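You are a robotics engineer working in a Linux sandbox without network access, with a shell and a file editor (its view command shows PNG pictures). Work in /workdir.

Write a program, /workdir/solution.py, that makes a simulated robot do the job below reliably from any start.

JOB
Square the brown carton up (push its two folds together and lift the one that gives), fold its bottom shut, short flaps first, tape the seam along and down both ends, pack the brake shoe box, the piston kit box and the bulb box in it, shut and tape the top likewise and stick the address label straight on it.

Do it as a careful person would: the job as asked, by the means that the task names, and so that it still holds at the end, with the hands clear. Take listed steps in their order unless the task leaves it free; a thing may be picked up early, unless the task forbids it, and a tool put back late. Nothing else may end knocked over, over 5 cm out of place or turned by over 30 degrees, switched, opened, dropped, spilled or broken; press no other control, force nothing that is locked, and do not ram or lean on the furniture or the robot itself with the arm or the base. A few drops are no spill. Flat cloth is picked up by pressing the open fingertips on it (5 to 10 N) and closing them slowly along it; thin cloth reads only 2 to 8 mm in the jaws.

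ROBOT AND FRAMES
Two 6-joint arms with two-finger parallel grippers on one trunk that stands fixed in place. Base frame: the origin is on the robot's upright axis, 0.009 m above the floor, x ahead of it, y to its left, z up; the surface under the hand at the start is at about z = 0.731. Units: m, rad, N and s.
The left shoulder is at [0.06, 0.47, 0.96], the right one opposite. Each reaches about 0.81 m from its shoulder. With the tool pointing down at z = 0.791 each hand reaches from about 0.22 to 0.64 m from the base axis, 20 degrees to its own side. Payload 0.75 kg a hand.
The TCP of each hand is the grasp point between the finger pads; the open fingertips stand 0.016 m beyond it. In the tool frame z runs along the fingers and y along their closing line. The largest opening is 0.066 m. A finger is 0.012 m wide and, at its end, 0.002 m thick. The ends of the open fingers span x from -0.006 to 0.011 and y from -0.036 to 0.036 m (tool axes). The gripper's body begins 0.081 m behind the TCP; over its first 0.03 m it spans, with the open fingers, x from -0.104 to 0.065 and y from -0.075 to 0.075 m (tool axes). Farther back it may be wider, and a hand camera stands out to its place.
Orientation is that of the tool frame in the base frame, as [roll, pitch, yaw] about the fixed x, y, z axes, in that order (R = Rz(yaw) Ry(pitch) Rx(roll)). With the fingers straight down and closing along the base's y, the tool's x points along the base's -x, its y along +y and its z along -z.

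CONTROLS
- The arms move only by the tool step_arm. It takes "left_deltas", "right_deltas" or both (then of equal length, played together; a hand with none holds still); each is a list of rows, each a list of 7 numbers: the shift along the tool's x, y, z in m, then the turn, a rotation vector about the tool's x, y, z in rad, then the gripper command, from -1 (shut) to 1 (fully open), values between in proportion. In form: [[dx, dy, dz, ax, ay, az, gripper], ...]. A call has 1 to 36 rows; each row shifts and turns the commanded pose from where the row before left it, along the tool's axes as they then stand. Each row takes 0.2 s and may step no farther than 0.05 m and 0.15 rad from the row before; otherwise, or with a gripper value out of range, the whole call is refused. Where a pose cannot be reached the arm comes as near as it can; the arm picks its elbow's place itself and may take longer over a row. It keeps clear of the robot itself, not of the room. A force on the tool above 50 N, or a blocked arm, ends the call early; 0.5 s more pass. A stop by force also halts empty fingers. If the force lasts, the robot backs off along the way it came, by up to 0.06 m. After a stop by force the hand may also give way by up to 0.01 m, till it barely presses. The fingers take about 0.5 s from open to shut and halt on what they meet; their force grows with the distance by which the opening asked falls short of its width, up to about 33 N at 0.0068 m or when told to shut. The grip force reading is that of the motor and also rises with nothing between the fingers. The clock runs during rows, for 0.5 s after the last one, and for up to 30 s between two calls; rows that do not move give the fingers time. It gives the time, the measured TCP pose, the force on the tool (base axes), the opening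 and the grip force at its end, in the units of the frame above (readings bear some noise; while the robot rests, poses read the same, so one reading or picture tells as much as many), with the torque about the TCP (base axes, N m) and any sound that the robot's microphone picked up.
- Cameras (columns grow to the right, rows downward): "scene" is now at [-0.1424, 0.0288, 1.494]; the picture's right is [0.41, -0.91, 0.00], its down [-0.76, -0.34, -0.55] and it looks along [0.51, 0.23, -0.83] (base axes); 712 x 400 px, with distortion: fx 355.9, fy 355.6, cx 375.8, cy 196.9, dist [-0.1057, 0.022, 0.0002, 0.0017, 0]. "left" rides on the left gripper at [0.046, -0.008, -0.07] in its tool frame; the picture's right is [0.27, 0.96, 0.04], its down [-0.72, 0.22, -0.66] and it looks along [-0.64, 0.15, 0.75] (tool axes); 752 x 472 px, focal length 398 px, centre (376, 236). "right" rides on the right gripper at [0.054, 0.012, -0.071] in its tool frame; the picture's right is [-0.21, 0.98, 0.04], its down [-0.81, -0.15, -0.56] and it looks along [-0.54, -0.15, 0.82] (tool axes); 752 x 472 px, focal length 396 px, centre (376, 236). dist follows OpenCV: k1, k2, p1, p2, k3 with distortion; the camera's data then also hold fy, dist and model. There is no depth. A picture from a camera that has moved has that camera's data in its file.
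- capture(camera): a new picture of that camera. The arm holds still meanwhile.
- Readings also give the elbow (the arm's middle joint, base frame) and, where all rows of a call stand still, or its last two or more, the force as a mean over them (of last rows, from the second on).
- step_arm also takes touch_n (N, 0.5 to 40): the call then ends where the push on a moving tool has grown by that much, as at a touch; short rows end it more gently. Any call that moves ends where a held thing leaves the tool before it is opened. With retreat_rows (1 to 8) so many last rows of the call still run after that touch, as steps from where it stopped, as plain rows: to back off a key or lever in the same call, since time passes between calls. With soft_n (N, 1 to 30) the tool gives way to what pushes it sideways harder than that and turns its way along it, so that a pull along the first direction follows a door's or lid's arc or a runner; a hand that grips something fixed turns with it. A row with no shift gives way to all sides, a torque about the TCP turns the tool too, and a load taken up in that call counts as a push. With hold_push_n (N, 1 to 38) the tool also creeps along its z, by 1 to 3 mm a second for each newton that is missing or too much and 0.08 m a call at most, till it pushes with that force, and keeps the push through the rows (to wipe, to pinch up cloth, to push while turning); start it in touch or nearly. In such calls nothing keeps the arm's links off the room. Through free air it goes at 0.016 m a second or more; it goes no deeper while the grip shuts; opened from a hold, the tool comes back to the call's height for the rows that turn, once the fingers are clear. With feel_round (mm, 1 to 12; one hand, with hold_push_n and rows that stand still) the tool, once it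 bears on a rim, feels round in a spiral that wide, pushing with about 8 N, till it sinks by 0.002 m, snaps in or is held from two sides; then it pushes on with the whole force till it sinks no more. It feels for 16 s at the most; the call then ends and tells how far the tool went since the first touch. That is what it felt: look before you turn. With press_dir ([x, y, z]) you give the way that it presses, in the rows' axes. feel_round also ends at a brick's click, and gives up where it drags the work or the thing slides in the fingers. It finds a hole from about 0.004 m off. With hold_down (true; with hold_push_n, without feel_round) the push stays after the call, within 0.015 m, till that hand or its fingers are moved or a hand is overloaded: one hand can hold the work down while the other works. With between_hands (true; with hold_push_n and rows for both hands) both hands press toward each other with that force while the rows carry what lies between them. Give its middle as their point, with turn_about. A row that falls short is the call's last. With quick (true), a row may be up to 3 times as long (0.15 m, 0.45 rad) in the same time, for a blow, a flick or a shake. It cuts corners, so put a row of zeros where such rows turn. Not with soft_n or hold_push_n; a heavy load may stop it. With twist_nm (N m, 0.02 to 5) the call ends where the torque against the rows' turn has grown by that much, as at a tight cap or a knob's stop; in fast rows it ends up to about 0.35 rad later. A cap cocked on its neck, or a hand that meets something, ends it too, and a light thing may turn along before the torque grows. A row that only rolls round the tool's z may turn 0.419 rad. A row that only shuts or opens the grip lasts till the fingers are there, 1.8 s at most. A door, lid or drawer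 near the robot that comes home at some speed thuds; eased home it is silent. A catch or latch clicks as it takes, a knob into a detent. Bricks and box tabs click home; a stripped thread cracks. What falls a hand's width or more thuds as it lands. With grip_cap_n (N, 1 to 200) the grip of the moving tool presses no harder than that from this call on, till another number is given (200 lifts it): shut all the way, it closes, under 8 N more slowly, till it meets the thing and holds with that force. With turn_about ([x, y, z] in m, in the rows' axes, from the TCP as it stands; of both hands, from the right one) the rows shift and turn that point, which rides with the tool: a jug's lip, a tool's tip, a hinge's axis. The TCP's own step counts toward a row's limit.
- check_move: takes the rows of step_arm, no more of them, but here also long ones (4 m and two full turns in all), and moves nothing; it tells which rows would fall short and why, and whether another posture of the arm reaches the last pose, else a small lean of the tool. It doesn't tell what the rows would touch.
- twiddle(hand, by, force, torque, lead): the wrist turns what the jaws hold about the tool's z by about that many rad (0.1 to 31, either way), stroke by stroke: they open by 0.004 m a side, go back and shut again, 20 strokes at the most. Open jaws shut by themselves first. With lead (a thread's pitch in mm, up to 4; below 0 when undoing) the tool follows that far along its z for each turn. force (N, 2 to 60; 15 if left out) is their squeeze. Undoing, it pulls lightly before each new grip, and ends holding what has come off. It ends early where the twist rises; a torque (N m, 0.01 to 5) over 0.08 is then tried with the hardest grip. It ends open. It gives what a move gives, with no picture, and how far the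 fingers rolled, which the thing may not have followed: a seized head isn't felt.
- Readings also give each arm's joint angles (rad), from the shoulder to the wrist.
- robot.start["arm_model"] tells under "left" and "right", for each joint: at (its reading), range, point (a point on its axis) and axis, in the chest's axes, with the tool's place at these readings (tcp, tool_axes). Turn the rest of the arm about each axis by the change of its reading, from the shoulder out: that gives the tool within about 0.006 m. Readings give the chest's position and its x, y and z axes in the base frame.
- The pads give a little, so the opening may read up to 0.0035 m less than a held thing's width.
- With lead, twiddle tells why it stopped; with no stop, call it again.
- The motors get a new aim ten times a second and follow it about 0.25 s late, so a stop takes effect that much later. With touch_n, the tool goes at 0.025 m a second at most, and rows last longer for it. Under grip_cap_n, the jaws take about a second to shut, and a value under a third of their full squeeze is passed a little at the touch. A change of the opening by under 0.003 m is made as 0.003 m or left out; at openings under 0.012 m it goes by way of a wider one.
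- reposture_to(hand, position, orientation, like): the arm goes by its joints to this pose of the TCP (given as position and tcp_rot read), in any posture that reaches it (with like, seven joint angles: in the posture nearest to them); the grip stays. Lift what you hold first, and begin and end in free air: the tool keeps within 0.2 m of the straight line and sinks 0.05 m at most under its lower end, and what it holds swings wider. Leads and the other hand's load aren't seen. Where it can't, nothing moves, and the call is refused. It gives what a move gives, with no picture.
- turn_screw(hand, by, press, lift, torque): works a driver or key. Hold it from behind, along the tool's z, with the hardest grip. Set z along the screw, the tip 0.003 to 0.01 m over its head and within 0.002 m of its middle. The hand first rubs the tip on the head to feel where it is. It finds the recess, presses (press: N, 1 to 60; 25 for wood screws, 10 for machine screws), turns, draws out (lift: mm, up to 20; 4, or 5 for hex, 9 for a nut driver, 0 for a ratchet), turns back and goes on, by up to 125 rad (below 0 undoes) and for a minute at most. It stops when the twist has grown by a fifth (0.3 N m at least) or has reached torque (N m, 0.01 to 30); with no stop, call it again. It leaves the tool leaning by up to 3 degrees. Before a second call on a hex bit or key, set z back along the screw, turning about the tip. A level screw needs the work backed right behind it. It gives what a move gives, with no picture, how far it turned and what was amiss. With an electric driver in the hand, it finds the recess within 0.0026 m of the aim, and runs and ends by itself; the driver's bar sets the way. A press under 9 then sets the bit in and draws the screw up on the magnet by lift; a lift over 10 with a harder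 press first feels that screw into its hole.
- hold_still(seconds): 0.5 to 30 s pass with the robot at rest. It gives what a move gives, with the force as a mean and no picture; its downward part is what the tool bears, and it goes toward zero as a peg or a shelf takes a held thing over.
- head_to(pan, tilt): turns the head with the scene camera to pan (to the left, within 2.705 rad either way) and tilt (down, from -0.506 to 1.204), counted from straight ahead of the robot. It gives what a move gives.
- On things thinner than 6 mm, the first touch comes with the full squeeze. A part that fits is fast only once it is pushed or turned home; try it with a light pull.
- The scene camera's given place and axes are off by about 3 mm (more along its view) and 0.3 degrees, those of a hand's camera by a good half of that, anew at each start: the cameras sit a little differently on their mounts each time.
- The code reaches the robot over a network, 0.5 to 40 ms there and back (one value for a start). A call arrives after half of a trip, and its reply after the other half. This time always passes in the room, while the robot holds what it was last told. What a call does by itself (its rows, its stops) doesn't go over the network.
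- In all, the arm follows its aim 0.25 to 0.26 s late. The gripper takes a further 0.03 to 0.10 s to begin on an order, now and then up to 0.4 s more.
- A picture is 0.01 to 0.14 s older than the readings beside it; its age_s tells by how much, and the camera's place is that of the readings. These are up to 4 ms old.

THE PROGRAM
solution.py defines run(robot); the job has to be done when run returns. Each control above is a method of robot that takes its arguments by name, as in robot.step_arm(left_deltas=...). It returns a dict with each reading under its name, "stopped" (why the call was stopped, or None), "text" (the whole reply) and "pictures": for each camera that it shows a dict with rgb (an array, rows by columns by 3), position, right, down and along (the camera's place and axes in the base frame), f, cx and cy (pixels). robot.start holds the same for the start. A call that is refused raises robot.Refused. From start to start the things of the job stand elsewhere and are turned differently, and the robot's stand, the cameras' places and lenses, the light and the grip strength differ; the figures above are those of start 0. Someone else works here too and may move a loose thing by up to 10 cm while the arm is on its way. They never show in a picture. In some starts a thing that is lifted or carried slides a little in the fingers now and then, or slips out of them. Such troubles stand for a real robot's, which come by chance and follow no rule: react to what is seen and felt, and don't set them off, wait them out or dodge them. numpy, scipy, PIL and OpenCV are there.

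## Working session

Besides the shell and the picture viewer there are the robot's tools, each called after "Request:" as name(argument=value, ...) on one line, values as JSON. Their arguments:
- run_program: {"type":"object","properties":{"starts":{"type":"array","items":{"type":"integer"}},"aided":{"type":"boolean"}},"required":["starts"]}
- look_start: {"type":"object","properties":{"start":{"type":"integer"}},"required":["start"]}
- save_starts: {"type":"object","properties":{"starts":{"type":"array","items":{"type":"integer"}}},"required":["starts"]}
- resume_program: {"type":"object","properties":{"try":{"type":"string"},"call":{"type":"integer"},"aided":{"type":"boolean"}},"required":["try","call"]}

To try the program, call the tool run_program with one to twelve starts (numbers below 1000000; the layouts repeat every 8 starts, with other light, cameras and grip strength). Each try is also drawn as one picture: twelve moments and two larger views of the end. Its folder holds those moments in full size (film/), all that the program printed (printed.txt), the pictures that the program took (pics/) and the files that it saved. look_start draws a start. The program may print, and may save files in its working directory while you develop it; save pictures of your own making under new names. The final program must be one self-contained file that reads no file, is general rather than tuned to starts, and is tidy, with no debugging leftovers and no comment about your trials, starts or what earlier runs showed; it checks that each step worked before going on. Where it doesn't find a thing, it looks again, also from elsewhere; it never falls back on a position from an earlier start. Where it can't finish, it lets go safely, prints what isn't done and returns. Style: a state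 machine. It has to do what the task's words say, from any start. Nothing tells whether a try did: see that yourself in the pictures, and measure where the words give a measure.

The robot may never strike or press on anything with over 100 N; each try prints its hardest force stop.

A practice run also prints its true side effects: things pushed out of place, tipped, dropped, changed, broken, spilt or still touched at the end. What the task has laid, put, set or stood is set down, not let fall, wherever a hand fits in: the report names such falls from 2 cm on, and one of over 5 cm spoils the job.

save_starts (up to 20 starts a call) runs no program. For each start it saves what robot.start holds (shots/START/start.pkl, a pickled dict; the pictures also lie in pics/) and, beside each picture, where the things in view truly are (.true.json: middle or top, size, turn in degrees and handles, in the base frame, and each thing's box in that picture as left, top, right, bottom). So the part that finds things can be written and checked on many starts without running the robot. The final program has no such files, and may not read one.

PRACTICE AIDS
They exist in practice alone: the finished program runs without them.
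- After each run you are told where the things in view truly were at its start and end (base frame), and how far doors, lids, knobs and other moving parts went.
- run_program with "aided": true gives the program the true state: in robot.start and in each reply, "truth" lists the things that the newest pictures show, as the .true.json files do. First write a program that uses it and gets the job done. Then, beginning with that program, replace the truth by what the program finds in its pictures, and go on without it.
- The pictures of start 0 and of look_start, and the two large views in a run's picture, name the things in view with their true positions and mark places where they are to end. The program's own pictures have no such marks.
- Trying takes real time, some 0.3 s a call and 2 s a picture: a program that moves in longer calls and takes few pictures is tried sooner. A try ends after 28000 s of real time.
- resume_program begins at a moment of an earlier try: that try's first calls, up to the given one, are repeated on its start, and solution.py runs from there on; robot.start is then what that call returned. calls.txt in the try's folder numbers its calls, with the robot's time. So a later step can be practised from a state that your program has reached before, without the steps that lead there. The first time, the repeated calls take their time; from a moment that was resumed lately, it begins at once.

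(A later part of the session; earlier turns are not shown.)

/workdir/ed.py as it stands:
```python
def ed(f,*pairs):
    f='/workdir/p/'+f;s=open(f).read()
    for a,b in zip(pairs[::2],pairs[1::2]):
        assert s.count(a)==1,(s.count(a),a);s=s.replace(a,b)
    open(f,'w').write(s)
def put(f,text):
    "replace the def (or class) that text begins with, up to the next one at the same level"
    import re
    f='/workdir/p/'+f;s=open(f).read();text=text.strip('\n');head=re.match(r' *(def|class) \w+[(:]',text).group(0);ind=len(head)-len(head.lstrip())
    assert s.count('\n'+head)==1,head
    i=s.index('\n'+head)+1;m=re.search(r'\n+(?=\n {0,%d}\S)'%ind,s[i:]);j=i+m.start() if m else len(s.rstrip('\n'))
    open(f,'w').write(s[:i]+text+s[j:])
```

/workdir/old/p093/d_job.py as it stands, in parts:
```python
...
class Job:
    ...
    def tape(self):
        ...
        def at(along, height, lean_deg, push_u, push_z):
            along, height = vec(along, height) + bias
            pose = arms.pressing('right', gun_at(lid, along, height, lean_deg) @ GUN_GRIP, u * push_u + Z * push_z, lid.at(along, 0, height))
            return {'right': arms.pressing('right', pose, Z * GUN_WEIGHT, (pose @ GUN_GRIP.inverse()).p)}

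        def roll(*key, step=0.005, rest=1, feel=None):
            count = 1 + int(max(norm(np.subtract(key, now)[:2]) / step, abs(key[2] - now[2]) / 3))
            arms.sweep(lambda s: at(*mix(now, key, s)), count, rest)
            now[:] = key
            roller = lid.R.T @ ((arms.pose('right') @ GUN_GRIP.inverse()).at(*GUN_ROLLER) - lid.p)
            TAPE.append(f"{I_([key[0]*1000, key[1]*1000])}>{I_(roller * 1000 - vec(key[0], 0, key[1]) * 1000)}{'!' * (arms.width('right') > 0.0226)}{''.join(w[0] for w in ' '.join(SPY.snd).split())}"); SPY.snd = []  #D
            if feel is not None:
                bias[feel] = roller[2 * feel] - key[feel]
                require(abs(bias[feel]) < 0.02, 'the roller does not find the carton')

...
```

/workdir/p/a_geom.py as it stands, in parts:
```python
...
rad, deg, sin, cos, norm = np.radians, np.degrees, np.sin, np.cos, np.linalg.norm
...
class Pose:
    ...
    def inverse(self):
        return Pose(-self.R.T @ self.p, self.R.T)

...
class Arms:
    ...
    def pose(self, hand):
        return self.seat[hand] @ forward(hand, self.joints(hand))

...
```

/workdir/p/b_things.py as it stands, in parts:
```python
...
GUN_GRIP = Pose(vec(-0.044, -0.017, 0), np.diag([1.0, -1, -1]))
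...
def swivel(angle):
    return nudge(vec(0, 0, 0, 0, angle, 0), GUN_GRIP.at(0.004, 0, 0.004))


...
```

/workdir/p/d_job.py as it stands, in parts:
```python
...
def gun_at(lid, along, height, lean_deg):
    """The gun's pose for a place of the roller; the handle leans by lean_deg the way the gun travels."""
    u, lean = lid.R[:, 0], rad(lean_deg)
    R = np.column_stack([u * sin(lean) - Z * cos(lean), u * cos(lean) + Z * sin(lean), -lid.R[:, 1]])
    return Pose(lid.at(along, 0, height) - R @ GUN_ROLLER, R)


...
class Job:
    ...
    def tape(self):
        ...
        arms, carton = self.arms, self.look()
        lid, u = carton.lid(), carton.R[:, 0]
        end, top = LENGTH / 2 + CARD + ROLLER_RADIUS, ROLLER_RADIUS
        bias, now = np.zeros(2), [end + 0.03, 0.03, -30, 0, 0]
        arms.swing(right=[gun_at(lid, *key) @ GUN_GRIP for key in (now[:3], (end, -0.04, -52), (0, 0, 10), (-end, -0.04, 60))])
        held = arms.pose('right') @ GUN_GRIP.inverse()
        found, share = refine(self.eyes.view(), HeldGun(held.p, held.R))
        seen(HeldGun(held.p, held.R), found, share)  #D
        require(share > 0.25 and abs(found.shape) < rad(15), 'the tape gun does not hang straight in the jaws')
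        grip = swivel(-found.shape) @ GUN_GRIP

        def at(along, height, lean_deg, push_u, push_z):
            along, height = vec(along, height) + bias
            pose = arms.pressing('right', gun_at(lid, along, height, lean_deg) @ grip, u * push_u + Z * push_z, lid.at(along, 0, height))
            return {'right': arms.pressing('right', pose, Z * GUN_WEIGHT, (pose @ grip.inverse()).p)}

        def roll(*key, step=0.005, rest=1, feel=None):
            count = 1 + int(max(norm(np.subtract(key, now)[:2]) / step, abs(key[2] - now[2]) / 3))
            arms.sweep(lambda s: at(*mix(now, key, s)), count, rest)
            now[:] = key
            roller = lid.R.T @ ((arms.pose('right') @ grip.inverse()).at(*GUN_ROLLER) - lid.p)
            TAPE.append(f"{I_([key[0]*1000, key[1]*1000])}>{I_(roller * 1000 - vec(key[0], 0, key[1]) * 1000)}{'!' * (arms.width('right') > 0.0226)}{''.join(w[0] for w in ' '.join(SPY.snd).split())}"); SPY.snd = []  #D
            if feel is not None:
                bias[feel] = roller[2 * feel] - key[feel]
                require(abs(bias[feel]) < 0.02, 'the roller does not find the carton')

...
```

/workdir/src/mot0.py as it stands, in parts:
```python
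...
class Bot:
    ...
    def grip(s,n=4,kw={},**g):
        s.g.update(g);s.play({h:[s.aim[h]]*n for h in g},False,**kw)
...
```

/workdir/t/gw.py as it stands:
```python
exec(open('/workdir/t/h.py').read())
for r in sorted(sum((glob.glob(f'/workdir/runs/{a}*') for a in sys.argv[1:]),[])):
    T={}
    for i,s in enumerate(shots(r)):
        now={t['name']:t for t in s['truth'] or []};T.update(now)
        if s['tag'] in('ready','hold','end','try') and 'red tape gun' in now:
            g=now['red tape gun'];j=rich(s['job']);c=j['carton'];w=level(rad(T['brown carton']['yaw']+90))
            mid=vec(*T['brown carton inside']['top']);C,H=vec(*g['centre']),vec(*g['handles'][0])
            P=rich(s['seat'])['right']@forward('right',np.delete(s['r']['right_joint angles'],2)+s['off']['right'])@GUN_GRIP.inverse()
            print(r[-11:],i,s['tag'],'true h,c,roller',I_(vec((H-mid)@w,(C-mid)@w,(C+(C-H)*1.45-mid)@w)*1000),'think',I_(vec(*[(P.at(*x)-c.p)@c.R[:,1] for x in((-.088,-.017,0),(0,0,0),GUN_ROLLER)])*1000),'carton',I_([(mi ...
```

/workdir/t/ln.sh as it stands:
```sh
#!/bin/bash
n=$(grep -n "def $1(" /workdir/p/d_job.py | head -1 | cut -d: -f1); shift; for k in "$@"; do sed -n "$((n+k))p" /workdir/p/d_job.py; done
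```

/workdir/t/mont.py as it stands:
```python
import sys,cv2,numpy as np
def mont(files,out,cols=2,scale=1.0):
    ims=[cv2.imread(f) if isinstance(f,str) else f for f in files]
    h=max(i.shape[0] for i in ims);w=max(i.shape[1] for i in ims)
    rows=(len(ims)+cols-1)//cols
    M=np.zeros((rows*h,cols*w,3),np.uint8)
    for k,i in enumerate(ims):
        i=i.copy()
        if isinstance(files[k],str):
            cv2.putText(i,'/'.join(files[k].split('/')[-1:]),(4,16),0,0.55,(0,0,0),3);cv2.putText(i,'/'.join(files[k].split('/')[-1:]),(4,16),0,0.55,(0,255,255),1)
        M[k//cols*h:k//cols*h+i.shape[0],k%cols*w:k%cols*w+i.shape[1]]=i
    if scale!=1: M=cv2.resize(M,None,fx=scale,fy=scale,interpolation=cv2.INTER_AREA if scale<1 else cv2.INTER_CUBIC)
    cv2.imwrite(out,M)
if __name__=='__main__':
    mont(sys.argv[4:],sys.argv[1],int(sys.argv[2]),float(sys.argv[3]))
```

```bash
cd /workdir && export OPENBLAS_NUM_THREADS=1; python3 t/gw.py 093 099 100 101 | cut -c1-78; grep -h -E "look tape .*,[0-9]{4},|beside|righted" runs/{099,100,101}*/log.txt | sed -E 's/ F\([^)]*\)//g; s/\| sq.* droop/droop/' | cut -c1-130
```

```text
093_start21 60 ready true h,c,roller 5,2,-1 think -7,-9,-12 carton -1 c uz err
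093_start21 61 hold true h,c,roller -1,-2,-4 think -10,-10,-10 carton 0 c uz e
093_start21 62 end true h,c,roller 8,1,-8 think -9,-9,-9 carton 7 c uz err -4,
093_start24 59 ready true h,c,roller 0,-1,-3 think -7,-9,-11 carton 1 c uz err
093_start24 60 hold true h,c,roller -6,-6,-6 think -9,-9,-10 carton 4 c uz err
093_start24 61 end true h,c,roller -11,-11,-10 think -9,-9,-8 carton 4 c uz er
093_start24 137 ready true h,c,roller -4,-12,-23 think -8,-10,-13 carton 3 c u
093_start24 138 hold true h,c,roller -7,-9,-13 think -9,-9,-10 carton 3 c uz e
093_start24 139 end true h,c,roller -1,-6,-12 think -9,-9,-10 carton 3 c uz er
093_start24 158 ready true h,c,roller -5,-11,-21 think -8,-10,-12 carton 3 c u
093_start24 159 hold true h,c,roller -6,-9,-14 think -9,-9,-9 carton 3 c uz er
093_start24 160 end true h,c,roller 0,-5,-11 think -8,-9,-9 carton 3 c uz err 
093_start24 179 ready true h,c,roller -4,-11,-22 think -7,-9,-12 carton 3 c uz
093_start24 180 hold true h,c,roller -5,-10,-15 think -9,-9,-9 carton 3 c uz e
093_start24 181 end true h,c,roller 2,-4,-13 think -8,-8,-9 carton 3 c uz err 
093_start25 62 ready true h,c,roller 8,20,38 think -6,-8,-9 carton 2 c uz err 
093_start25 63 hold true h,c,roller 13,24,41 think -9,-9,-10 carton 1 c uz err
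093_start25 64 end true h,c,roller -14,3,26 think -6,-7,-7 carton 1 c uz err -
093_start25 107 ready true h,c,roller -3,13,37 think -7,-9,-11 carton 3 c uz e
093_start25 108 hold true h,c,roller -9,10,38 think -9,-9,-9 carton 3 c uz err
093_start25 109 end true h,c,roller -17,6,40 think -6,-7,-8 carton 3 c uz err 
100_start24 84 hold true h,c,roller 3,-6,-20 think -4,-10,-18 carton 19 c uz e
100_start24 85 end true h,c,roller -69,-40,3 think -14,-13,-8 carton 12 c uz e
100_start24 110 hold true h,c,roller -51,-55,-62 think -5,-10,-18 carton 60 c 
100_start25 67 hold true h,c,roller 2,4,8 think -11,-7,0 carton 3 c uz err -4,
100_start25 68 end true h,c,roller -7,-3,3 think -10,-6,0 carton 3 c uz err -2
100_start25 93 hold true h,c,roller 2,2,2 think -10,-8,-5 carton 4 c uz err -4
100_start25 94 end true h,c,roller -11,-6,1 think -7,-6,-4 carton 4 c uz err 0
100_start25 178 hold true h,c,roller -2,-12,-26 think -11,-9,-7 carton 4 c uz 
101_start20 84 hold true h,c,roller -1,-2,-5 think 3,-2,-10 carton 2 c uz err 
101_start20 85 end true h,c,roller -6,-6,-7 think 4,-1,-10 carton 3 c uz err 6
101_start24 66 hold true h,c,roller -4,-7,-12 think 3,-3,-11 carton 3 c uz err
101_start24 67 end true h,c,roller -6,-15,-28 think 2,-4,-13 carton 5 c uz err
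101_start24 88 hold true h,c,roller -2,-7,-14 think 4,-3,-16 carton 1 c uz err
101_start24 89 end true h,c,roller -2,-10,-20 think 5,-3,-16 carton 3 c uz err
  [80] beside r(456,-236,1052) lag(-1,2,10) w22 droop36
  [81] righted r(457,-237,1056) lag(0,2,6) w22 droop2
  [73] beside r(439,-245,1039) lag(0,2,9) w22 droop0
  [74] righted r(440,-246,1042) lag(1,2,6) w22 droop0
  [62] beside r(484,-214,1035) lag(-3,1,11) w22 droop0
  [63] righted r(483,-214,1044) lag(-1,1,4) w22 droop-0
  [82] beside r(444,-259,1055) lag(-2,1,10) w22 droop52
  [83] righted r(444,-260,1059) lag(0,2,6) w22 droop2
  [63] beside r(483,-211,1036) lag(-1,1,12) w22 droop46
  [64] righted r(484,-214,1044) lag(-2,3,6) w22 droop1
  [61] beside r(476,-235,1050) lag(-1,1,10) w22 droop10
  [62] righted r(477,-236,1056) lag(-2,2,5) w22 droop2
  [64] look tape (560,-320,1043,128) by(0,0,0) 0 0.41 r(557,-330,1087) lag(-1,0,7) w22 droop2 confirm
  [91] beside r(424,-280,1054) lag(-2,0,6) w22 droop8
  [92] righted r(425,-280,1056) lag(-1,0,5) w22 droop2
  [94] look tape (486,-383,1044,101) by(3,1,-10) 5 0.45 r(477,-392,1088) lag(-1,-1,6) w22 droop1 confirm
  [71] beside r(441,-245,1039) lag(-1,2,8) w22 droop26
  [72] righted r(442,-245,1042) lag(-1,2,6) w22 droop1
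  [74] look tape (501,-347,1030,106) by(2,1,-5) 3 0.46 r(493,-356,1074) lag(-1,0,8) w22 droop1 confirm
  [86] beside r(425,-283,1041) lag(0,2,6) w22 droop0
  [87] righted r(426,-282,1043) lag(1,0,5) w22 droop1
  [89] look tape (488,-384,1031,111) by(1,0,-4) 2 0.56 r(481,-393,1075) lag(0,0,7) w22 droop1 confirm
  [60] beside r(490,-212,1035) lag(-1,1,12) w22 droop1
  [61] righted r(489,-212,1044) lag(1,1,3) w22 droop0
  [63] look tape (568,-301,1031,115) by(2,1,-8) 4 0.49 r(562,-311,1075) lag(0,-1,5) w22 droop0 confirm
  [80] beside r(442,-255,1036) lag(-1,2,10) w22 droop-0
  [81] righted r(442,-254,1043) lag(1,1,4) w22 droop-0
  [83] look tape (503,-357,1029,105) by(2,1,-7) 4 0.61 r(495,-366,1073) lag(-1,-1,7) w22 droop0 confirm
  [106] beside r(440,-257,1039) lag(0,2,7) w22 droop0
  [107] righted r(440,-256,1043) lag(2,0,3) w22 droop0
  [109] look tape (500,-361,1030,105) by(2,1,-6) 3 0.53 r(492,-370,1074) lag(-1,0,6) w22 droop-0 confirm
  [63] beside r(457,-253,1055) lag(-2,2,10) w22 droop50
  [64] righted r(457,-252,1058) lag(0,2,6) w22 droop-1
  [66] look tape (532,-345,1044,127) by(-1,-1,5) -3 0.52 r(529,-353,1089) lag(-2,0,10) w22 droop-1 confirm
  [89] beside r(408,-268,1056) lag(-2,3,8) w22 droop52
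  [90] righted r(408,-267,1059) lag(0,1,5) w22 droop1
  [92] look tape (460,-374,1048,112) by(-1,0,3) -1 0.55 r(454,-382,1092) lag(-1,1,6) w22 droop0 confirm
  [174] beside r(433,-166,985) lag(1,3,11) w22 droop49
  [175] righted r(435,-166,991) lag(0,3,6) w22 droop1
  [80] beside r(421,-228,1055) lag(0,0,6) w22 droop42
  [81] righted r(421,-227,1060) lag(1,1,5) w22 droop1
  [83] look tape (489,-336,1043,107) by(2,1,-7) 3 0.51 r(490,-343,1090) lag(-1,-1,8) w22 droop1
  [62] beside r(477,-197,1035) lag(-2,0,12) w22 droop10
  [63] righted r(477,-198,1045) lag(-2,1,6) w22 droop1
  [65] look tape (563,-293,1033,116) by(2,1,-7) 4 0.43 r(565,-300,1080) lag(0,1,4) w22 droop2
  [84] beside r(480,-201,1035) lag(-2,2,13) w22 droop30
  [85] righted r(480,-202,1045) lag(-1,4,7) w22 droop1
  [87] look tape (566,-294,1033,113) by(3,2,-10) 5 0.50 r(568,-302,1080) lag(0,1,4) w22 droop2
```

```bash
cd /workdir && export OPENBLAS_NUM_THREADS=1; python3 t/v.py -r 101_start24 -i=65,66,67 -c 280,0,340,240 -s 2 -n 3
```

```text
(no output)
```

View /workdir/t/a.png

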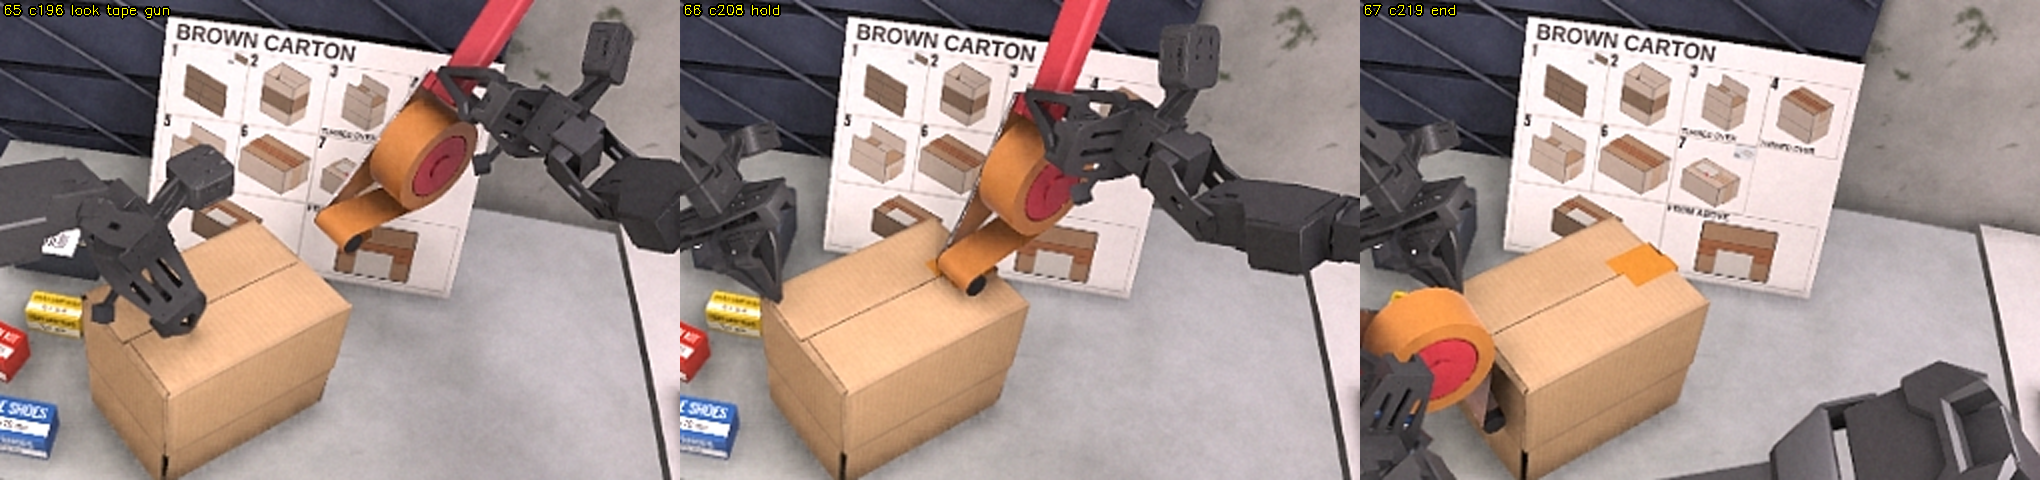

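```bash
cd /workdir && python3 - <<'EOF'
from ed import *
ed('d_job.py',
"abs(found.shape) < rad(15), 'the tape gun does not hang straight in the jaws')\n        grip = swivel(-found.shape) @ GUN_GRIP\n","abs(found.shape) < rad(12), 'the tape gun does not hang straight in the jaws')\n",
"gun_at(lid, along, height, lean_deg) @ grip,","gun_at(lid, along, height, lean_deg) @ GUN_GRIP,",
"(pose @ grip.inverse()).p","(pose @ GUN_GRIP.inverse()).p",
"(arms.pose('right') @ grip.inverse())","(arms.pose('right') @ GUN_GRIP.inverse())")
EOF
./mk2 -t 1 -w 'address label' && python3 -c "import solution"
```

```text
(no output)
```

Request:
run_program(starts=[25,27,28,29], aided=true)

```text
start 25: the program ran to its end; ended at 422 s after 236 calls; force stops 0; side effects: pa carton back bottom is still touched; pa gun is still touched; picture: runs/102_start25/film.png
truly, at the start (base frame, m): brake shoe box middle [0.297, 0.317, 0.769], turned -70.0 degrees; brown carton inside top [0.302, 0.033, 0.827], turned -64.0 degrees; piston kit box middle [0.38, 0.297, 0.77], turned -79.0 degrees; bulb box middle [0.448, 0.305, 0.767], turned -91.0 degrees; address label middle [0.546, 0.308, 0.824], turned -106.0 degrees; brown carton front bottom flap middle [0.262, 0.014, 0.75], turned to 0.0 degrees (shut 90.0, open 0.0); brown carton left bottom flap middle [0.25, 0.047, 0.757], turned to 0.0 degrees (shut 90.0, open 0.0); brown carton left wall middle [0.326, 0.084, 0.757], turned to 2.0 degrees (shut 90.0, open 0.0); brown carton back bottom flap middle [0.328, -0.121, 0.759], turned to 0.0 degrees (shut 90.0, open 0.0); brown carton back wall middle [0.408, -0.082, 0.759], turned to 178.0 degrees (shut 90.0, open 0.0); brown carton left top flap middle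 [0.403, 0.122, 0.757], turned to 0.0 degrees (shut 90.0, open 0.0); brown carton front top flap middle [0.422, 0.092, 0.75], turned to 0.0 degrees (shut 90.0, open 0.0); label feeder middle [0.571, 0.301, 0.786], turned -106.0 degrees; brown carton back top flap middle [0.488, -0.042, 0.759], turned to 0.0 degrees (shut 90.0, open 0.0); carton leaflet middle [0.689, -0.02, 0.881], turned -89.0 degrees
truly, at the end (base frame, m): brown carton middle [0.317, -0.122, 0.875], turned -63.0 degrees; brake shoe box middle [0.297, 0.317, 0.769], turned -70.0 degrees; piston kit box middle [0.38, 0.297, 0.77], turned -79.0 degrees; bulb box middle [0.448, 0.305, 0.767], turned -91.0 degrees; address label middle [0.546, 0.308, 0.824], turned -106.0 degrees; brown carton left bottom flap middle [0.352, -0.021, 0.922], turned to 90.0 degrees (shut 90.0, open 0.0); red tape gun middle [0.364, 0.037, 1.119], turned -80.0 degrees; brown carton left wall middle [0.334, 0.013, 0.875], turned to 89.7 degrees (shut 90.0, open 0.0); brown carton back bottom flap middle [0.42, -0.07, 0.925], turned to 90.3 degrees (shut 90.0, open 0.0); brown carton back wall middle [0.454, -0.052, 0.875], turned to 90.3 degrees (shut 90.0, open 0.0); brown carton front bottom flap middle [0.351, -0.104, 0.926], turned to 90.3 degrees (shut 90.0, open 0.0); brown carton left top flap middle [0.334, 0.012, 0.79], turned to -0.0 degrees (shut 90.0, open 0.0); brown carton back top flap middle [0.45, -0.054, 0.786], turned to 5.8 degrees (shut 90.0, open 0.0); brown carton front top flap middle [0.317, -0.122, 0.786], turned to -0.1 degrees (shut 90.0, open 0.0); carton leaflet middle [0.689, -0.02, 0.881], turned -89.0 degrees; label feeder middle [0.571, 0.301, 0.786], turned -106.0 degrees
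truly, parts that move: brown carton front bottom flap turns from 90 (shut) to 0 (open) degrees: 0 at the start, -0.7 to 90.3 on the way, 90.3 at the end; brown carton left bottom flap turns from 90 (shut) to 0 (open) degrees: 0 at the start, 0 to 127.7 on the way, 90 at the end; brown carton left wall turns from 90 (shut) to 0 (open) degrees: 2 at the start, 2 to 135 on the way, 89.7 at the end; brown carton back bottom flap turns from 90 (shut) to 0 (open) degrees: 0 at the start, 0 to 90.3 on the way, 90.3 at the end; brown carton back wall turns from 90 (shut) to 0 (open) degrees: 178 at the start, 45 to 178 on the way, 90.3 at the end; brown carton left top flap turns from 90 (shut) to 0 (open) degrees: 0 at the start, 0 to 0 on the way, -0 at the end; brown carton front top flap turns from 90 (shut) to 0 (open) degrees: 0 at the start, -0.4 to 4.2 on the way, -0.1 at the end; brown carton back top flap turns from 90 (shut) to 0 (open) degrees: 0 at the start, -2.4 to 6.1 on the way, 5.8 at the end
tape: the roller does not find the carton
recover: stopped in row 7 (right hand): the arm was blocked; the commanded pose is now the measured one

start 27: the program ran to its end; ended at 417 s after 236 calls; force stops 1, the hardest at 50 N; side effects: pa gun is still touched; picture: runs/102_start27/film.png
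truly, at the start (base frame, m): brake shoe box middle [0.302, 0.265, 0.755], turned -77.0 degrees; brown carton inside top [0.383, 0.041, 0.811], turned -87.0 degrees; piston kit box middle [0.388, 0.317, 0.757], turned -77.0 degrees; bulb box middle [0.465, 0.276, 0.753], turned -92.0 degrees; address label middle [0.573, 0.283, 0.808], turned -82.0 degrees; brown carton back bottom flap middle [0.348, -0.111, 0.744], turned to 0.0 degrees (shut 90.0, open 0.0); brown carton front bottom flap middle [0.339, 0.038, 0.735], turned to 0.0 degrees (shut 90.0, open 0.0); brown carton back wall middle [0.436, -0.106, 0.744], turned to 178.0 degrees (shut 90.0, open 0.0); brown carton left bottom flap middle [0.341, 0.074, 0.741], turned to 0.0 degrees (shut 90.0, open 0.0); brown carton left wall middle [0.426, 0.078, 0.741], turned to 2.0 degrees (shut 90.0, open 0.0); brown carton back top flap middle [0.525, -0.101, 0.744], turned to 0.0 degrees (shut 90.0, open 0.0); brown carton front top flap middle [0.517, 0.048, 0.735], turned to 0.0 degrees (shut 90.0, open 0.0); brown carton left top flap middle [0.511, 0.083, 0.741], turned to 0.0 degrees (shut 90.0, open 0.0); label feeder middle [0.598, 0.287, 0.77], turned -82.0 degrees; carton leaflet middle [0.701, -0.019, 0.866], turned -90.0 degrees
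truly, at the end (base frame, m): brown carton middle [0.35, -0.043, 0.859], turned -66.0 degrees; brake shoe box middle [0.302, 0.265, 0.755], turned -77.0 degrees; brown carton inside top [0.42, -0.012, 0.904], turned -66.0 degrees; piston kit box middle [0.388, 0.317, 0.757], turned -77.0 degrees; bulb box middle [0.465, 0.276, 0.753], turned -92.0 degrees; address label middle [0.573, 0.283, 0.808], turned -82.0 degrees; red tape gun middle [0.454, 0.095, 0.989], turned -80.0 degrees; brown carton left bottom flap middle [0.39, 0.055, 0.906], turned to 90.0 degrees (shut 90.0, open 0.0); brown carton left wall middle [0.375, 0.09, 0.859], turned to 89.4 degrees (shut 90.0, open 0.0); brown carton back bottom flap middle [0.456, 0.002, 0.91], turned to 90.3 degrees (shut 90.0, open 0.0); brown carton back wall middle [0.491, 0.018, 0.859], turned to 90.6 degrees (shut 90.0, open 0.0); brown carton front bottom flap middle [0.385, -0.028, 0.91], turned to 90.0 degrees (shut 90.0, open 0.0); brown carton left top flap middle [0.375, 0.09, 0.774], turned to -0.0 degrees (shut 90.0, open 0.0); brown carton right bottom flap middle [0.45, -0.08, 0.906], turned to 90.0 degrees (shut 90.0, open 0.0); brown carton back top flap middle [0.49, 0.017, 0.771], turned to 1.5 degrees (shut 90.0, open 0.0); label feeder middle [0.598, 0.287, 0.77], turned -82.0 degrees
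truly, parts that move: brown carton back bottom flap turns from 90 (shut) to 0 (open) degrees: 0 at the start, -0.6 to 90.3 on the way, 90.3 at the end; brown carton front bottom flap turns from 90 (shut) to 0 (open) degrees: 0 at the start, -0.1 to 90.3 on the way, 90 at the end; brown carton back wall turns from 90 (shut) to 0 (open) degrees: 178 at the start, 45 to 178 on the way, 90.6 at the end; brown carton left bottom flap turns from 90 (shut) to 0 (open) degrees: 0 at the start, 0 to 127.5 on the way, 90 at the end; brown carton left wall turns from 90 (shut) to 0 (open) degrees: 2 at the start, 2 to 135 on the way, 89.4 at the end; brown carton back top flap turns from 90 (shut) to 0 (open) degrees: 0 at the start, -2.5 to 4.7 on the way, 1.5 at the end; brown carton front top flap turns from 90 (shut) to 0 (open) degrees: 0 at the start, -2.3 to 3.5 on the way, -0.2 at the end; brown carton left top flap turns from 90 (shut) to 0 (open) degrees: 0 at the start, 0 to 0 on the way, -0 at the end
tape: the roller does not find the carton
recover: stopped in row 4 (right hand): the force on the tool passed its limit at 50 N (the readings are from after the stop); the commanded pose is now the measured one

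start 28: the program ran to its end; ended at 1021 s after 554 calls; force stops 0; side effects: none; picture: runs/102_start28/film.png
truly, at the start (base frame, m): brown carton middle [0.413, -0.099, 0.747], turned -83.0 degrees; brake shoe box middle [0.404, 0.141, 0.767], turned -93.0 degrees; brown carton inside top [0.369, -0.105, 0.824], turned -83.0 degrees; piston kit box middle [0.57, 0.072, 0.769], turned 48.0 degrees; bulb box middle [0.506, 0.171, 0.765], turned 95.0 degrees; address label middle [0.685, 0.166, 0.82], turned -104.0 degrees; brown carton left bottom flap middle [0.324, -0.075, 0.754], turned to 0.0 degrees (shut 90.0, open 0.0); brown carton front bottom flap middle [0.325, -0.11, 0.747], turned to 0.0 degrees (shut 90.0, open 0.0); brown carton left wall middle [0.408, -0.064, 0.754], turned to 2.0 degrees (shut 90.0, open 0.0); brown carton back bottom flap middle [0.344, -0.259, 0.756], turned to 0.0 degrees (shut 90.0, open 0.0); brown carton back wall middle [0.432, -0.248, 0.756], turned to 178.0 degrees (shut 90.0, open 0.0); brown carton left top flap middle [0.493, -0.054, 0.754], turned to 0.0 degrees (shut 90.0, open 0.0); brown carton front top flap middle [0.501, -0.088, 0.747], turned to 0.0 degrees (shut 90.0, open 0.0); brown carton back top flap middle [0.52, -0.237, 0.756], turned to 0.0 degrees (shut 90.0, open 0.0)
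truly, at the end (base frame, m): address label middle [0.685, 0.166, 0.82], turned -104.0 degrees; label feeder middle [0.711, 0.159, 0.783], turned -104.0 degrees; brown carton left top flap middle [0.377, -0.016, 0.844], turned to 90.0 degrees (shut 90.0, open 0.0); brown carton front top flap middle [0.444, -0.065, 0.848], turned to 90.3 degrees (shut 90.0, open 0.0); brown carton left wall middle [0.36, 0.018, 0.798], turned to 89.7 degrees (shut 90.0, open 0.0); brown carton right top flap middle [0.442, -0.149, 0.844], turned to 90.0 degrees (shut 90.0, open 0.0); brown carton back top flap middle [0.375, -0.1, 0.848], turned to 90.2 degrees (shut 90.0, open 0.0); red tape gun middle [0.383, -0.443, 0.774], turned -47.0 degrees; brown carton right wall middle [0.459, -0.183, 0.798], turned to 89.7 degrees (shut 90.0, open 0.0); brown carton back wall middle [0.34, -0.117, 0.798], turned to 90.3 degrees (shut 90.0, open 0.0); carton leaflet middle [0.744, -0.191, 0.878], turned -105.0 degrees
truly, parts that move: brown carton left bottom flap turns from 90 (shut) to 0 (open) degrees: 0 at the start, 0 to 128.3 on the way, 89.7 at the end; brown carton front bottom flap turns from 90 (shut) to 0 (open) degrees: 0 at the start, -1 to 90.3 on the way, 90 at the end; brown carton left wall turns from 90 (shut) to 0 (open) degrees: 2 at the start, 2 to 135 on the way, 89.7 at the end; brown carton back bottom flap turns from 90 (shut) to 0 (open) degrees: 0 at the start, -0.3 to 90.3 on the way, 90 at the end; brown carton back wall turns from 90 (shut) to 0 (open) degrees: 178 at the start, 45 to 178 on the way, 90.3 at the end; brown carton left top flap turns from 90 (shut) to 0 (open) degrees: 0 at the start, 0 to 120.8 on the way, 90 at the end; brown carton front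 top flap turns from 90 (shut) to 0 (open) degrees: 0 at the start, -1 to 90.3 on the way, 90.3 at the end; brown carton back top flap turns from 90 (shut) to 0 (open) degrees: 0 at the start, -1.1 to 90.3 on the way, 90.2 at the end
take_label: the label is not to be seen as it should stand
take_label: the label is not to be seen as it should stand

start 29: the program ran to its end; ended at 553 s after 298 calls; force stops 0; side effects: pa carton back bottom is still touched; pa gun is still touched; picture: runs/102_start29/film.png
truly, at the start (base frame, m): brown carton middle [0.446, -0.056, 0.748], turned -101.0 degrees; brake shoe box middle [0.664, 0.099, 0.766], turned 97.0 degrees; brown carton inside top [0.402, -0.047, 0.825], turned -101.0 degrees; piston kit box middle [0.432, 0.139, 0.768], turned 97.0 degrees; bulb box middle [0.569, 0.195, 0.764], turned -89.0 degrees; address label middle [0.741, 0.217, 0.822], turned -128.0 degrees; brown carton front bottom flap middle [0.359, -0.038, 0.748], turned to 0.0 degrees (shut 90.0, open 0.0); brown carton left bottom flap middle [0.369, -0.005, 0.755], turned to 0.0 degrees (shut 90.0, open 0.0); brown carton back bottom flap middle [0.329, -0.185, 0.757], turned to 0.0 degrees (shut 90.0, open 0.0); brown carton left wall middle [0.453, -0.022, 0.755], turned to 2.0 degrees (shut 90.0, open 0.0); brown carton back wall middle [0.416, -0.203, 0.757], turned to 178.0 degrees (shut 90.0, open 0.0); brown carton left top flap middle [0.536, -0.038, 0.755], turned to 0.0 degrees (shut 90.0, open 0.0); brown carton front top flap middle [0.533, -0.074, 0.748], turned to 0.0 degrees (shut 90.0, open 0.0); brown carton back top flap middle [0.503, -0.22, 0.757], turned to 0.0 degrees (shut 90.0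, open 0.0); red tape gun middle [0.481, -0.432, 0.776], turned 28.0 degrees
truly, at the end (base frame, m): brown carton middle [0.306, -0.062, 0.873], turned -63.0 degrees; brown carton inside top [0.374, -0.027, 0.918], turned -63.0 degrees; piston kit box middle [0.432, 0.139, 0.768], turned 97.0 degrees; address label middle [0.741, 0.217, 0.822], turned -128.0 degrees; brown carton back bottom flap middle [0.411, -0.015, 0.923], turned to 90.3 degrees (shut 90.0, open 0.0); brown carton left bottom flap middle [0.341, 0.035, 0.92], turned to 90.0 degrees (shut 90.0, open 0.0); red tape gun middle [0.305, 0.099, 1.019], turned -62.0 degrees; brown carton back wall middle [0.445, 0.002, 0.873], turned to 92.3 degrees (shut 90.0, open 0.0); brown carton left wall middle [0.325, 0.07, 0.873], turned to 87.7 degrees (shut 90.0, open 0.0); brown carton front bottom flap middle [0.34, -0.045, 0.924], turned to 90.3 degrees (shut 90.0, open 0.0); brown carton back top flap middle [0.444, 0.002, 0.784], turned to 1.3 degrees (shut 90.0, open 0.0); brown carton left top flap middle [0.325, 0.07, 0.788], turned to -0.0 degrees (shut 90.0, open 0.0); brown carton front top flap middle [0.306, -0.062, 0.784], turned to 0.8 degrees (shut 90.0, open 0.0); label feeder middle [0.762, 0.202, 0.784], turned -128.0 degrees; carton leaflet middle [0.795, -0.138, 0.879], turned -98.0 degrees
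truly, parts that move: brown carton front bottom flap turns from 90 (shut) to 0 (open) degrees: 0 at the start, 0 to 90.3 on the way, 90.3 at the end; brown carton left bottom flap turns from 90 (shut) to 0 (open) degrees: 0 at the start, -0.1 to 128.1 on the way, 90 at the end; brown carton back bottom flap turns from 90 (shut) to 0 (open) degrees: 0 at the start, -0.1 to 90.3 on the way, 90.3 at the end; brown carton left wall turns from 90 (shut) to 0 (open) degrees: 2 at the start, 2 to 135 on the way, 87.7 at the end; brown carton back wall turns from 90 (shut) to 0 (open) degrees: 178 at the start, 45 to 178 on the way, 92.3 at the end; brown carton left top flap turns from 90 (shut) to 0 (open) degrees: 0 at the start, 0 to 0 on the way, -0 at the end; brown carton front top flap turns from 90 (shut) to 0 (open) degrees: 0 at the start, -0.8 to 3.2 on the way, 0.8 at the end; brown carton back top flap turns from 90 (shut) to 0 (open) degrees: 0 at the start, -1.4 to 3.4 on the way, 1.3 at the end
tape: the roller does not find the carton
tape: the roller does not find the carton
```

```bash
cd /workdir; ./LG 102_start25 7 8 170; for s in 25 27 28 29; do echo "### $s"; grep -E "  roll |righted|\] hold |\] end |TROUBLE|  tape |\] shut|\] 90 " runs/102_start$s/log.txt | sed -E 's/ F\([^)]*\)//g' | cut -c1-400; done
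```

```text
== 7 fold_near
  [55] look carto(381,-101,874,-63) by(2,-5,3) 91,-1,88,59,87,4 0.73 l(364,5,955) lag(1,3,-1) w3 | sq92 bb59 bl89 br86
  [56] on r(307,-135,1007) lag(0,0,-8) w0 | sq92 bb59 bl89 br86
  [57] 45 r(358,-109,990) lag(-3,0,-11) w0 | sq91 bb59 bf42 bl88 br88 tb2 2,1,3
  [58] 90 r(379,-98,935) lag(-3,0,-8) w0 | sq91 bb59 bf90 bl90 br90 tf2 2,0,1
== 8 hold_flaps
  [59] look carto(383,-97,874,-63) by(1,4,1) 89,48,87,39,87,3 0.80 l(335,66,1046) lag(1,1,1) w30 r(341,-114,1047) lag(1,-1,1) w0 | sq90 bb39 bf44 bl86 br86
  [60] shut l(392,-38,949) lag(-4,1,-13) w0 r(369,-136,941) lag(-2,-3,-12) w0 | sq90 bb86 bf90 bl90 tf2 0,4,4 0,-1,1
  [61] look carto(382,-97,874,-63) by(-1,0,0) 89,90,90,91,90,3 0.78 | sq90 bb86 bf90 bl90 tf2
  [62] open l(373,-49,952) lag(-8,-1,-10) w52 | sq90 bb90 bf90 bl90 tf2 1,8,1
  [63] pressed l(368,-51,946) lag(-10,3,-26) w52 | sq90 bb90 bf90 bl90 tf2 1,8,1
### 25
  [58] 90 r(379,-98,935) lag(-3,0,-8) w0 | sq91 bb59 bf90 bl90 br90 tf2 add(546,308,824)-106/0 2,0,1
  [60] shut l(392,-38,949) lag(-4,1,-13) w0 r(369,-136,941) lag(-2,-3,-12) w0 | sq90 bb86 bf90 bl90 tf2 add(546,308,824)-106/0 0,4,4 0,-1,1
  [68] righted r(428,-237,1062) lag(-1,2,5) w22 | sq90 bb90 bf90 bl90 br90 tb-2 tf4 add(546,308,824)-106/0 droop2
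  [71] hold l(393,24,941) lag(-1,5,-28) w0 r(446,-231,1113) lag(0,1,-5) w22 | sq90 bb90 bf90 bl90 tf3 add(546,308,824)-106/0 droop1
  [72] TROUBLE the roller does not find the carton r(261,128,1014) lag(5,-1,4) w24 | sq90 bb90 bf90 bl90 tf3 add(546,308,824)-106/0 droop-0
  roll 142,-41>2,-1,0 126,-41>2,-2,-5r 126,-22>-1,-3,-8 126,-2>-5,-5,-10r 124,20>-8,-2,-2 110,19>-4,-1,1 103,12>0,0,2r 70,12>1,0,3r 0,12>5,0,6rr -60,12>4,1,6rrr -105,12>2,0,6r -130,10>-3,-2,-2 -130,-15>-1,3,6 -126,-16>5,2,3 -126,-17>10,2,-1! -126,-18>15,2,-1! -126,-36>20,1,8!
  [73] TROUBLE stopped in row 7 (right hand): the arm was blocked; the commanded pose is now the measured one r(367,85,1128) lag(5,-2,0) w22 | sq90 bb90 bf90 bl90 tb6 add(546,308,824)-106/0 droop-5 snap
### 27
  [58] 90 r(408,-35,919) lag(-2,-2,-11) w0 | sq91 bb58 bf90 bl90 br90 add(573,283,808)-82/0 0,0,3
  [60] shut l(424,20,929) lag(-3,2,-10) w0 r(400,-77,926) lag(-3,-3,-16) w0 | sq90 bb90 bf90 bl90 add(573,283,808)-82/0 0,2,2 0,-1,3
  [68] righted r(456,-178,1045) lag(-1,2,6) w22 | sq90 bb90 bf90 bl90 br90 tb-2 tf3 add(573,283,808)-82/0 droop2
  [71] hold l(430,85,924) lag(-3,4,-26) w0 r(478,-173,1087) lag(-3,-1,-1) w22 | sq90 bb90 bf90 bl90 br90 add(573,283,808)-82/0 droop2
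  [72] TROUBLE the roller does not find the carton r(303,202,1000) lag(-1,0,8) w24 | sq89 bb90 bf90 bl90 br90 add(573,283,808)-82/0 droop1
  roll 142,-41>0,-1,-1 126,-41>1,0,-2r 126,-22>1,-3,-9r 126,-2>1,-2,-9r 124,20>-6,-2,-2 110,19>1,0,-1 103,12>16,3,-2r 70,12>27,9,4! 0,12>4,0,2!rrr -60,12>0,-3,-5! -105,12>-1,-2,-11!sr -130,10>0,-1,-11! -130,-15>4,3,9!sr -126,-16>21,8,5!r
  [73] TROUBLE stopped in row 4 (right hand): the force on the tool passed its limit at 50 N (the readings are from after the stop); the commanded pose is now the measured one l(329,349,1122) lag(1,1,-2) w0 r(458,143,977) lag(2,-1,0) w24 | sq89 bb90 bf90 bl90 br90 add(573,283,808)-82/0 droop-10 rip rip
### 28
  [54] 90 r(392,-98,931) lag(-3,-1,-8) w0 | sq91 bb59 bf90 bl90 br90 tf3 add(685,166,820)-104/0 2,1,1
  [56] shut l(409,-38,943) lag(-7,-1,-11) w0 r(382,-138,937) lag(-3,-3,-12) w0 | sq90 bb90 bf90 bl90 tb2 add(685,166,820)-104/0 0,7,2 0,-1,1
  [64] righted r(440,-237,1058) lag(0,1,6) w22 | sq90 bb90 bf90 bl90 br90 tf3 droop-0
  [67] hold l(409,24,939) lag(-1,5,-31) w0 r(460,-234,1108) lag(-1,2,-6) w22 | sq90 bb90 bf90 bl90 tf3 add(685,166,820)-104/0 droop-1
  [68] end r(271,136,991) lag(10,-4,7) w22 | sq90 bb90 bf90 bl90 tf2 add(685,166,820)-104/0 droop-1
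  roll 142,-41>0,0,-3 126,-41>0,-3,-3r 126,-22>-1,-2,-8r 126,-2>-1,-1,-6r 124,20>-8,-1,1 110,19>-2,0,-1 103,12>9,1,1r 70,12>2,0,2r 0,12>3,1,1rr -60,12>3,1,1rr -105,12>1,0,1r -130,10>-3,-1,-7 -130,-15>1,2,2 -126,-16>2,0,-2r -126,-36>3,2,2 -126,-54>3,0,-2r -126,-53>2,0,0s -152,-50>3,-1,-8 -166,60>2,2,-4 100,100>3,1,1
  tape 47,47,48,48,48,47,48,47,47,47,47,48,47,48,48,47,47,47,47,47,47,47,47,47,47,47,47,47,47,47,47,47,47,47,47,47
  tape 59,58,57,58,57
  tape 63,63,64,63,64
  [143] 90 r(404,-83,857) lag(-2,-1,-8) w0 | sq90 tb90 tf59 tl90 tr90 add(685,166,820)-104/0 1,0,0
  [145] shut l(419,-28,871) lag(-6,1,-13) w0 r(394,-127,863) lag(-3,-5,-11) w0 | sq90 tb90 tf89 tl90 tr90 add(685,166,820)-104/0 0,5,4 -1,0,0
  [153] righted r(452,-225,985) lag(1,1,5) w22 | sq90 tb90 tf90 tl90 tr90 add(685,166,820)-104/0 droop0
  [156] hold l(426,37,864) lag(-3,6,-29) w0 r(472,-222,1032) lag(0,2,-4) w22 | sq90 tb90 tf90 tl90 add(685,166,820)-104/0 droop-1
  [157] end r(292,151,923) lag(11,-4,2) w22 | sq90 tb90 tf90 tl90 add(685,166,820)-104/0 droop-1
  roll 142,-41>1,0,-2 126,-41>0,-2,-3r 126,-22>-2,-5,-9r 126,-2>-2,-5,-10r 124,20>-9,-2,-3 110,19>-4,-2,-2 103,12>-4,0,0r 70,12>1,-1,0r 0,12>2,0,0rr -60,12>1,-1,1rr -105,12>-3,-2,1r -130,10>-5,-4,-7 -130,-15>0,1,3 -126,-16>3,1,2r -126,-36>4,1,3r -126,-54>4,-1,5rsr -126,-53>3,-1,-1rs -152,-50>5,-2,-5 -166,60>3,1,-4 100,100>2,-1,-1
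  tape 47,47,47,47,48,47,47,47,47,47,47,47,47,47,46,47,47,47,47,48,47,47,47,47,47,47,47,48,48,48,48,47,47,47,47,48
  tape 61,61,60,60,61
  tape 62,61,60,60,60
  [165] TROUBLE the label is not to be seen as it should stand | sq90 tb90 tf90 tl90 tr90 add(685,166,820)-104/0
  [169] TROUBLE the label is not to be seen as it should stand | sq90 tb90 tf90 tl90 tr90 add(685,166,820)-104/0
### 29
  [56] 90 r(393,-74,933) lag(-5,2,-10) w0 | sq89 bb58 bf90 bl90 br90 add(741,217,822)-128/0 5,1,2
  [58] shut l(407,-19,945) lag(-5,0,-12) w0 r(380,-113,940) lag(-2,-3,-14) w0 | sq88 bb88 bf90 bl90 tb2 0,6,3 -1,-1,2
  [66] righted r(444,-214,1060) lag(-1,2,6) w22 | sq88 bb90 bf90 bl90 br90 tf3 add(741,217,822)-128/0 droop1
  [69] TROUBLE the roller does not find the carton r(465,-212,1080) lag(-4,6,7) w25 | sq88 bb90 bf90 bl90 tf3 add(741,217,822)-128/0 droop2
  roll 142,-41>0,-1,-1 126,-41>0,-2,-5r 126,-22>-4,-4,-8 126,-2>-7,-3,-8!r 124,20>-11,-1,0! 110,19>-1,1,0! 103,12>9,-4,-16!r 70,12>18,-4,-33!r
  [72] shut l(401,-20,944) lag(-1,1,-11) w0 r(382,-112,940) lag(-4,-3,-14) w0 | sq88 bb90 bf90 bl90 tb3 -1,1,2 1,1,2
  [80] righted r(448,-213,1060) lag(-1,2,6) w22 | sq88 bb90 bf90 bl90 tf2 add(741,217,822)-128/0 droop1
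  [83] hold l(406,47,940) lag(0,5,-29) w0 r(464,-205,1110) lag(2,0,-10) w22 | sq88 bb90 bf90 bl90 add(741,217,822)-128/0 droop1
  [84] TROUBLE the roller does not find the carton r(280,145,1016) lag(2,-1,2) w24 | sq88 bb90 bf90 bl90 add(741,217,822)-128/0 droop-0
  roll 142,-41>1,-2,-2 126,-41>0,-2,-5r 126,-22>-3,-4,-8 126,-2>-6,-3,-8!r 124,20>-10,-3,-2! 110,19>-2,0,0! 103,12>16,4,-3r 70,12>21,5,2! 0,12>8,-1,1! -60,12>-1,-3,-6!r -105,12>-2,-2,-11!r -130,10>0,-2,-12!r -130,-15>4,2,8!r -126,-16>17,6,8! -126,-17>37,6,8!r
```

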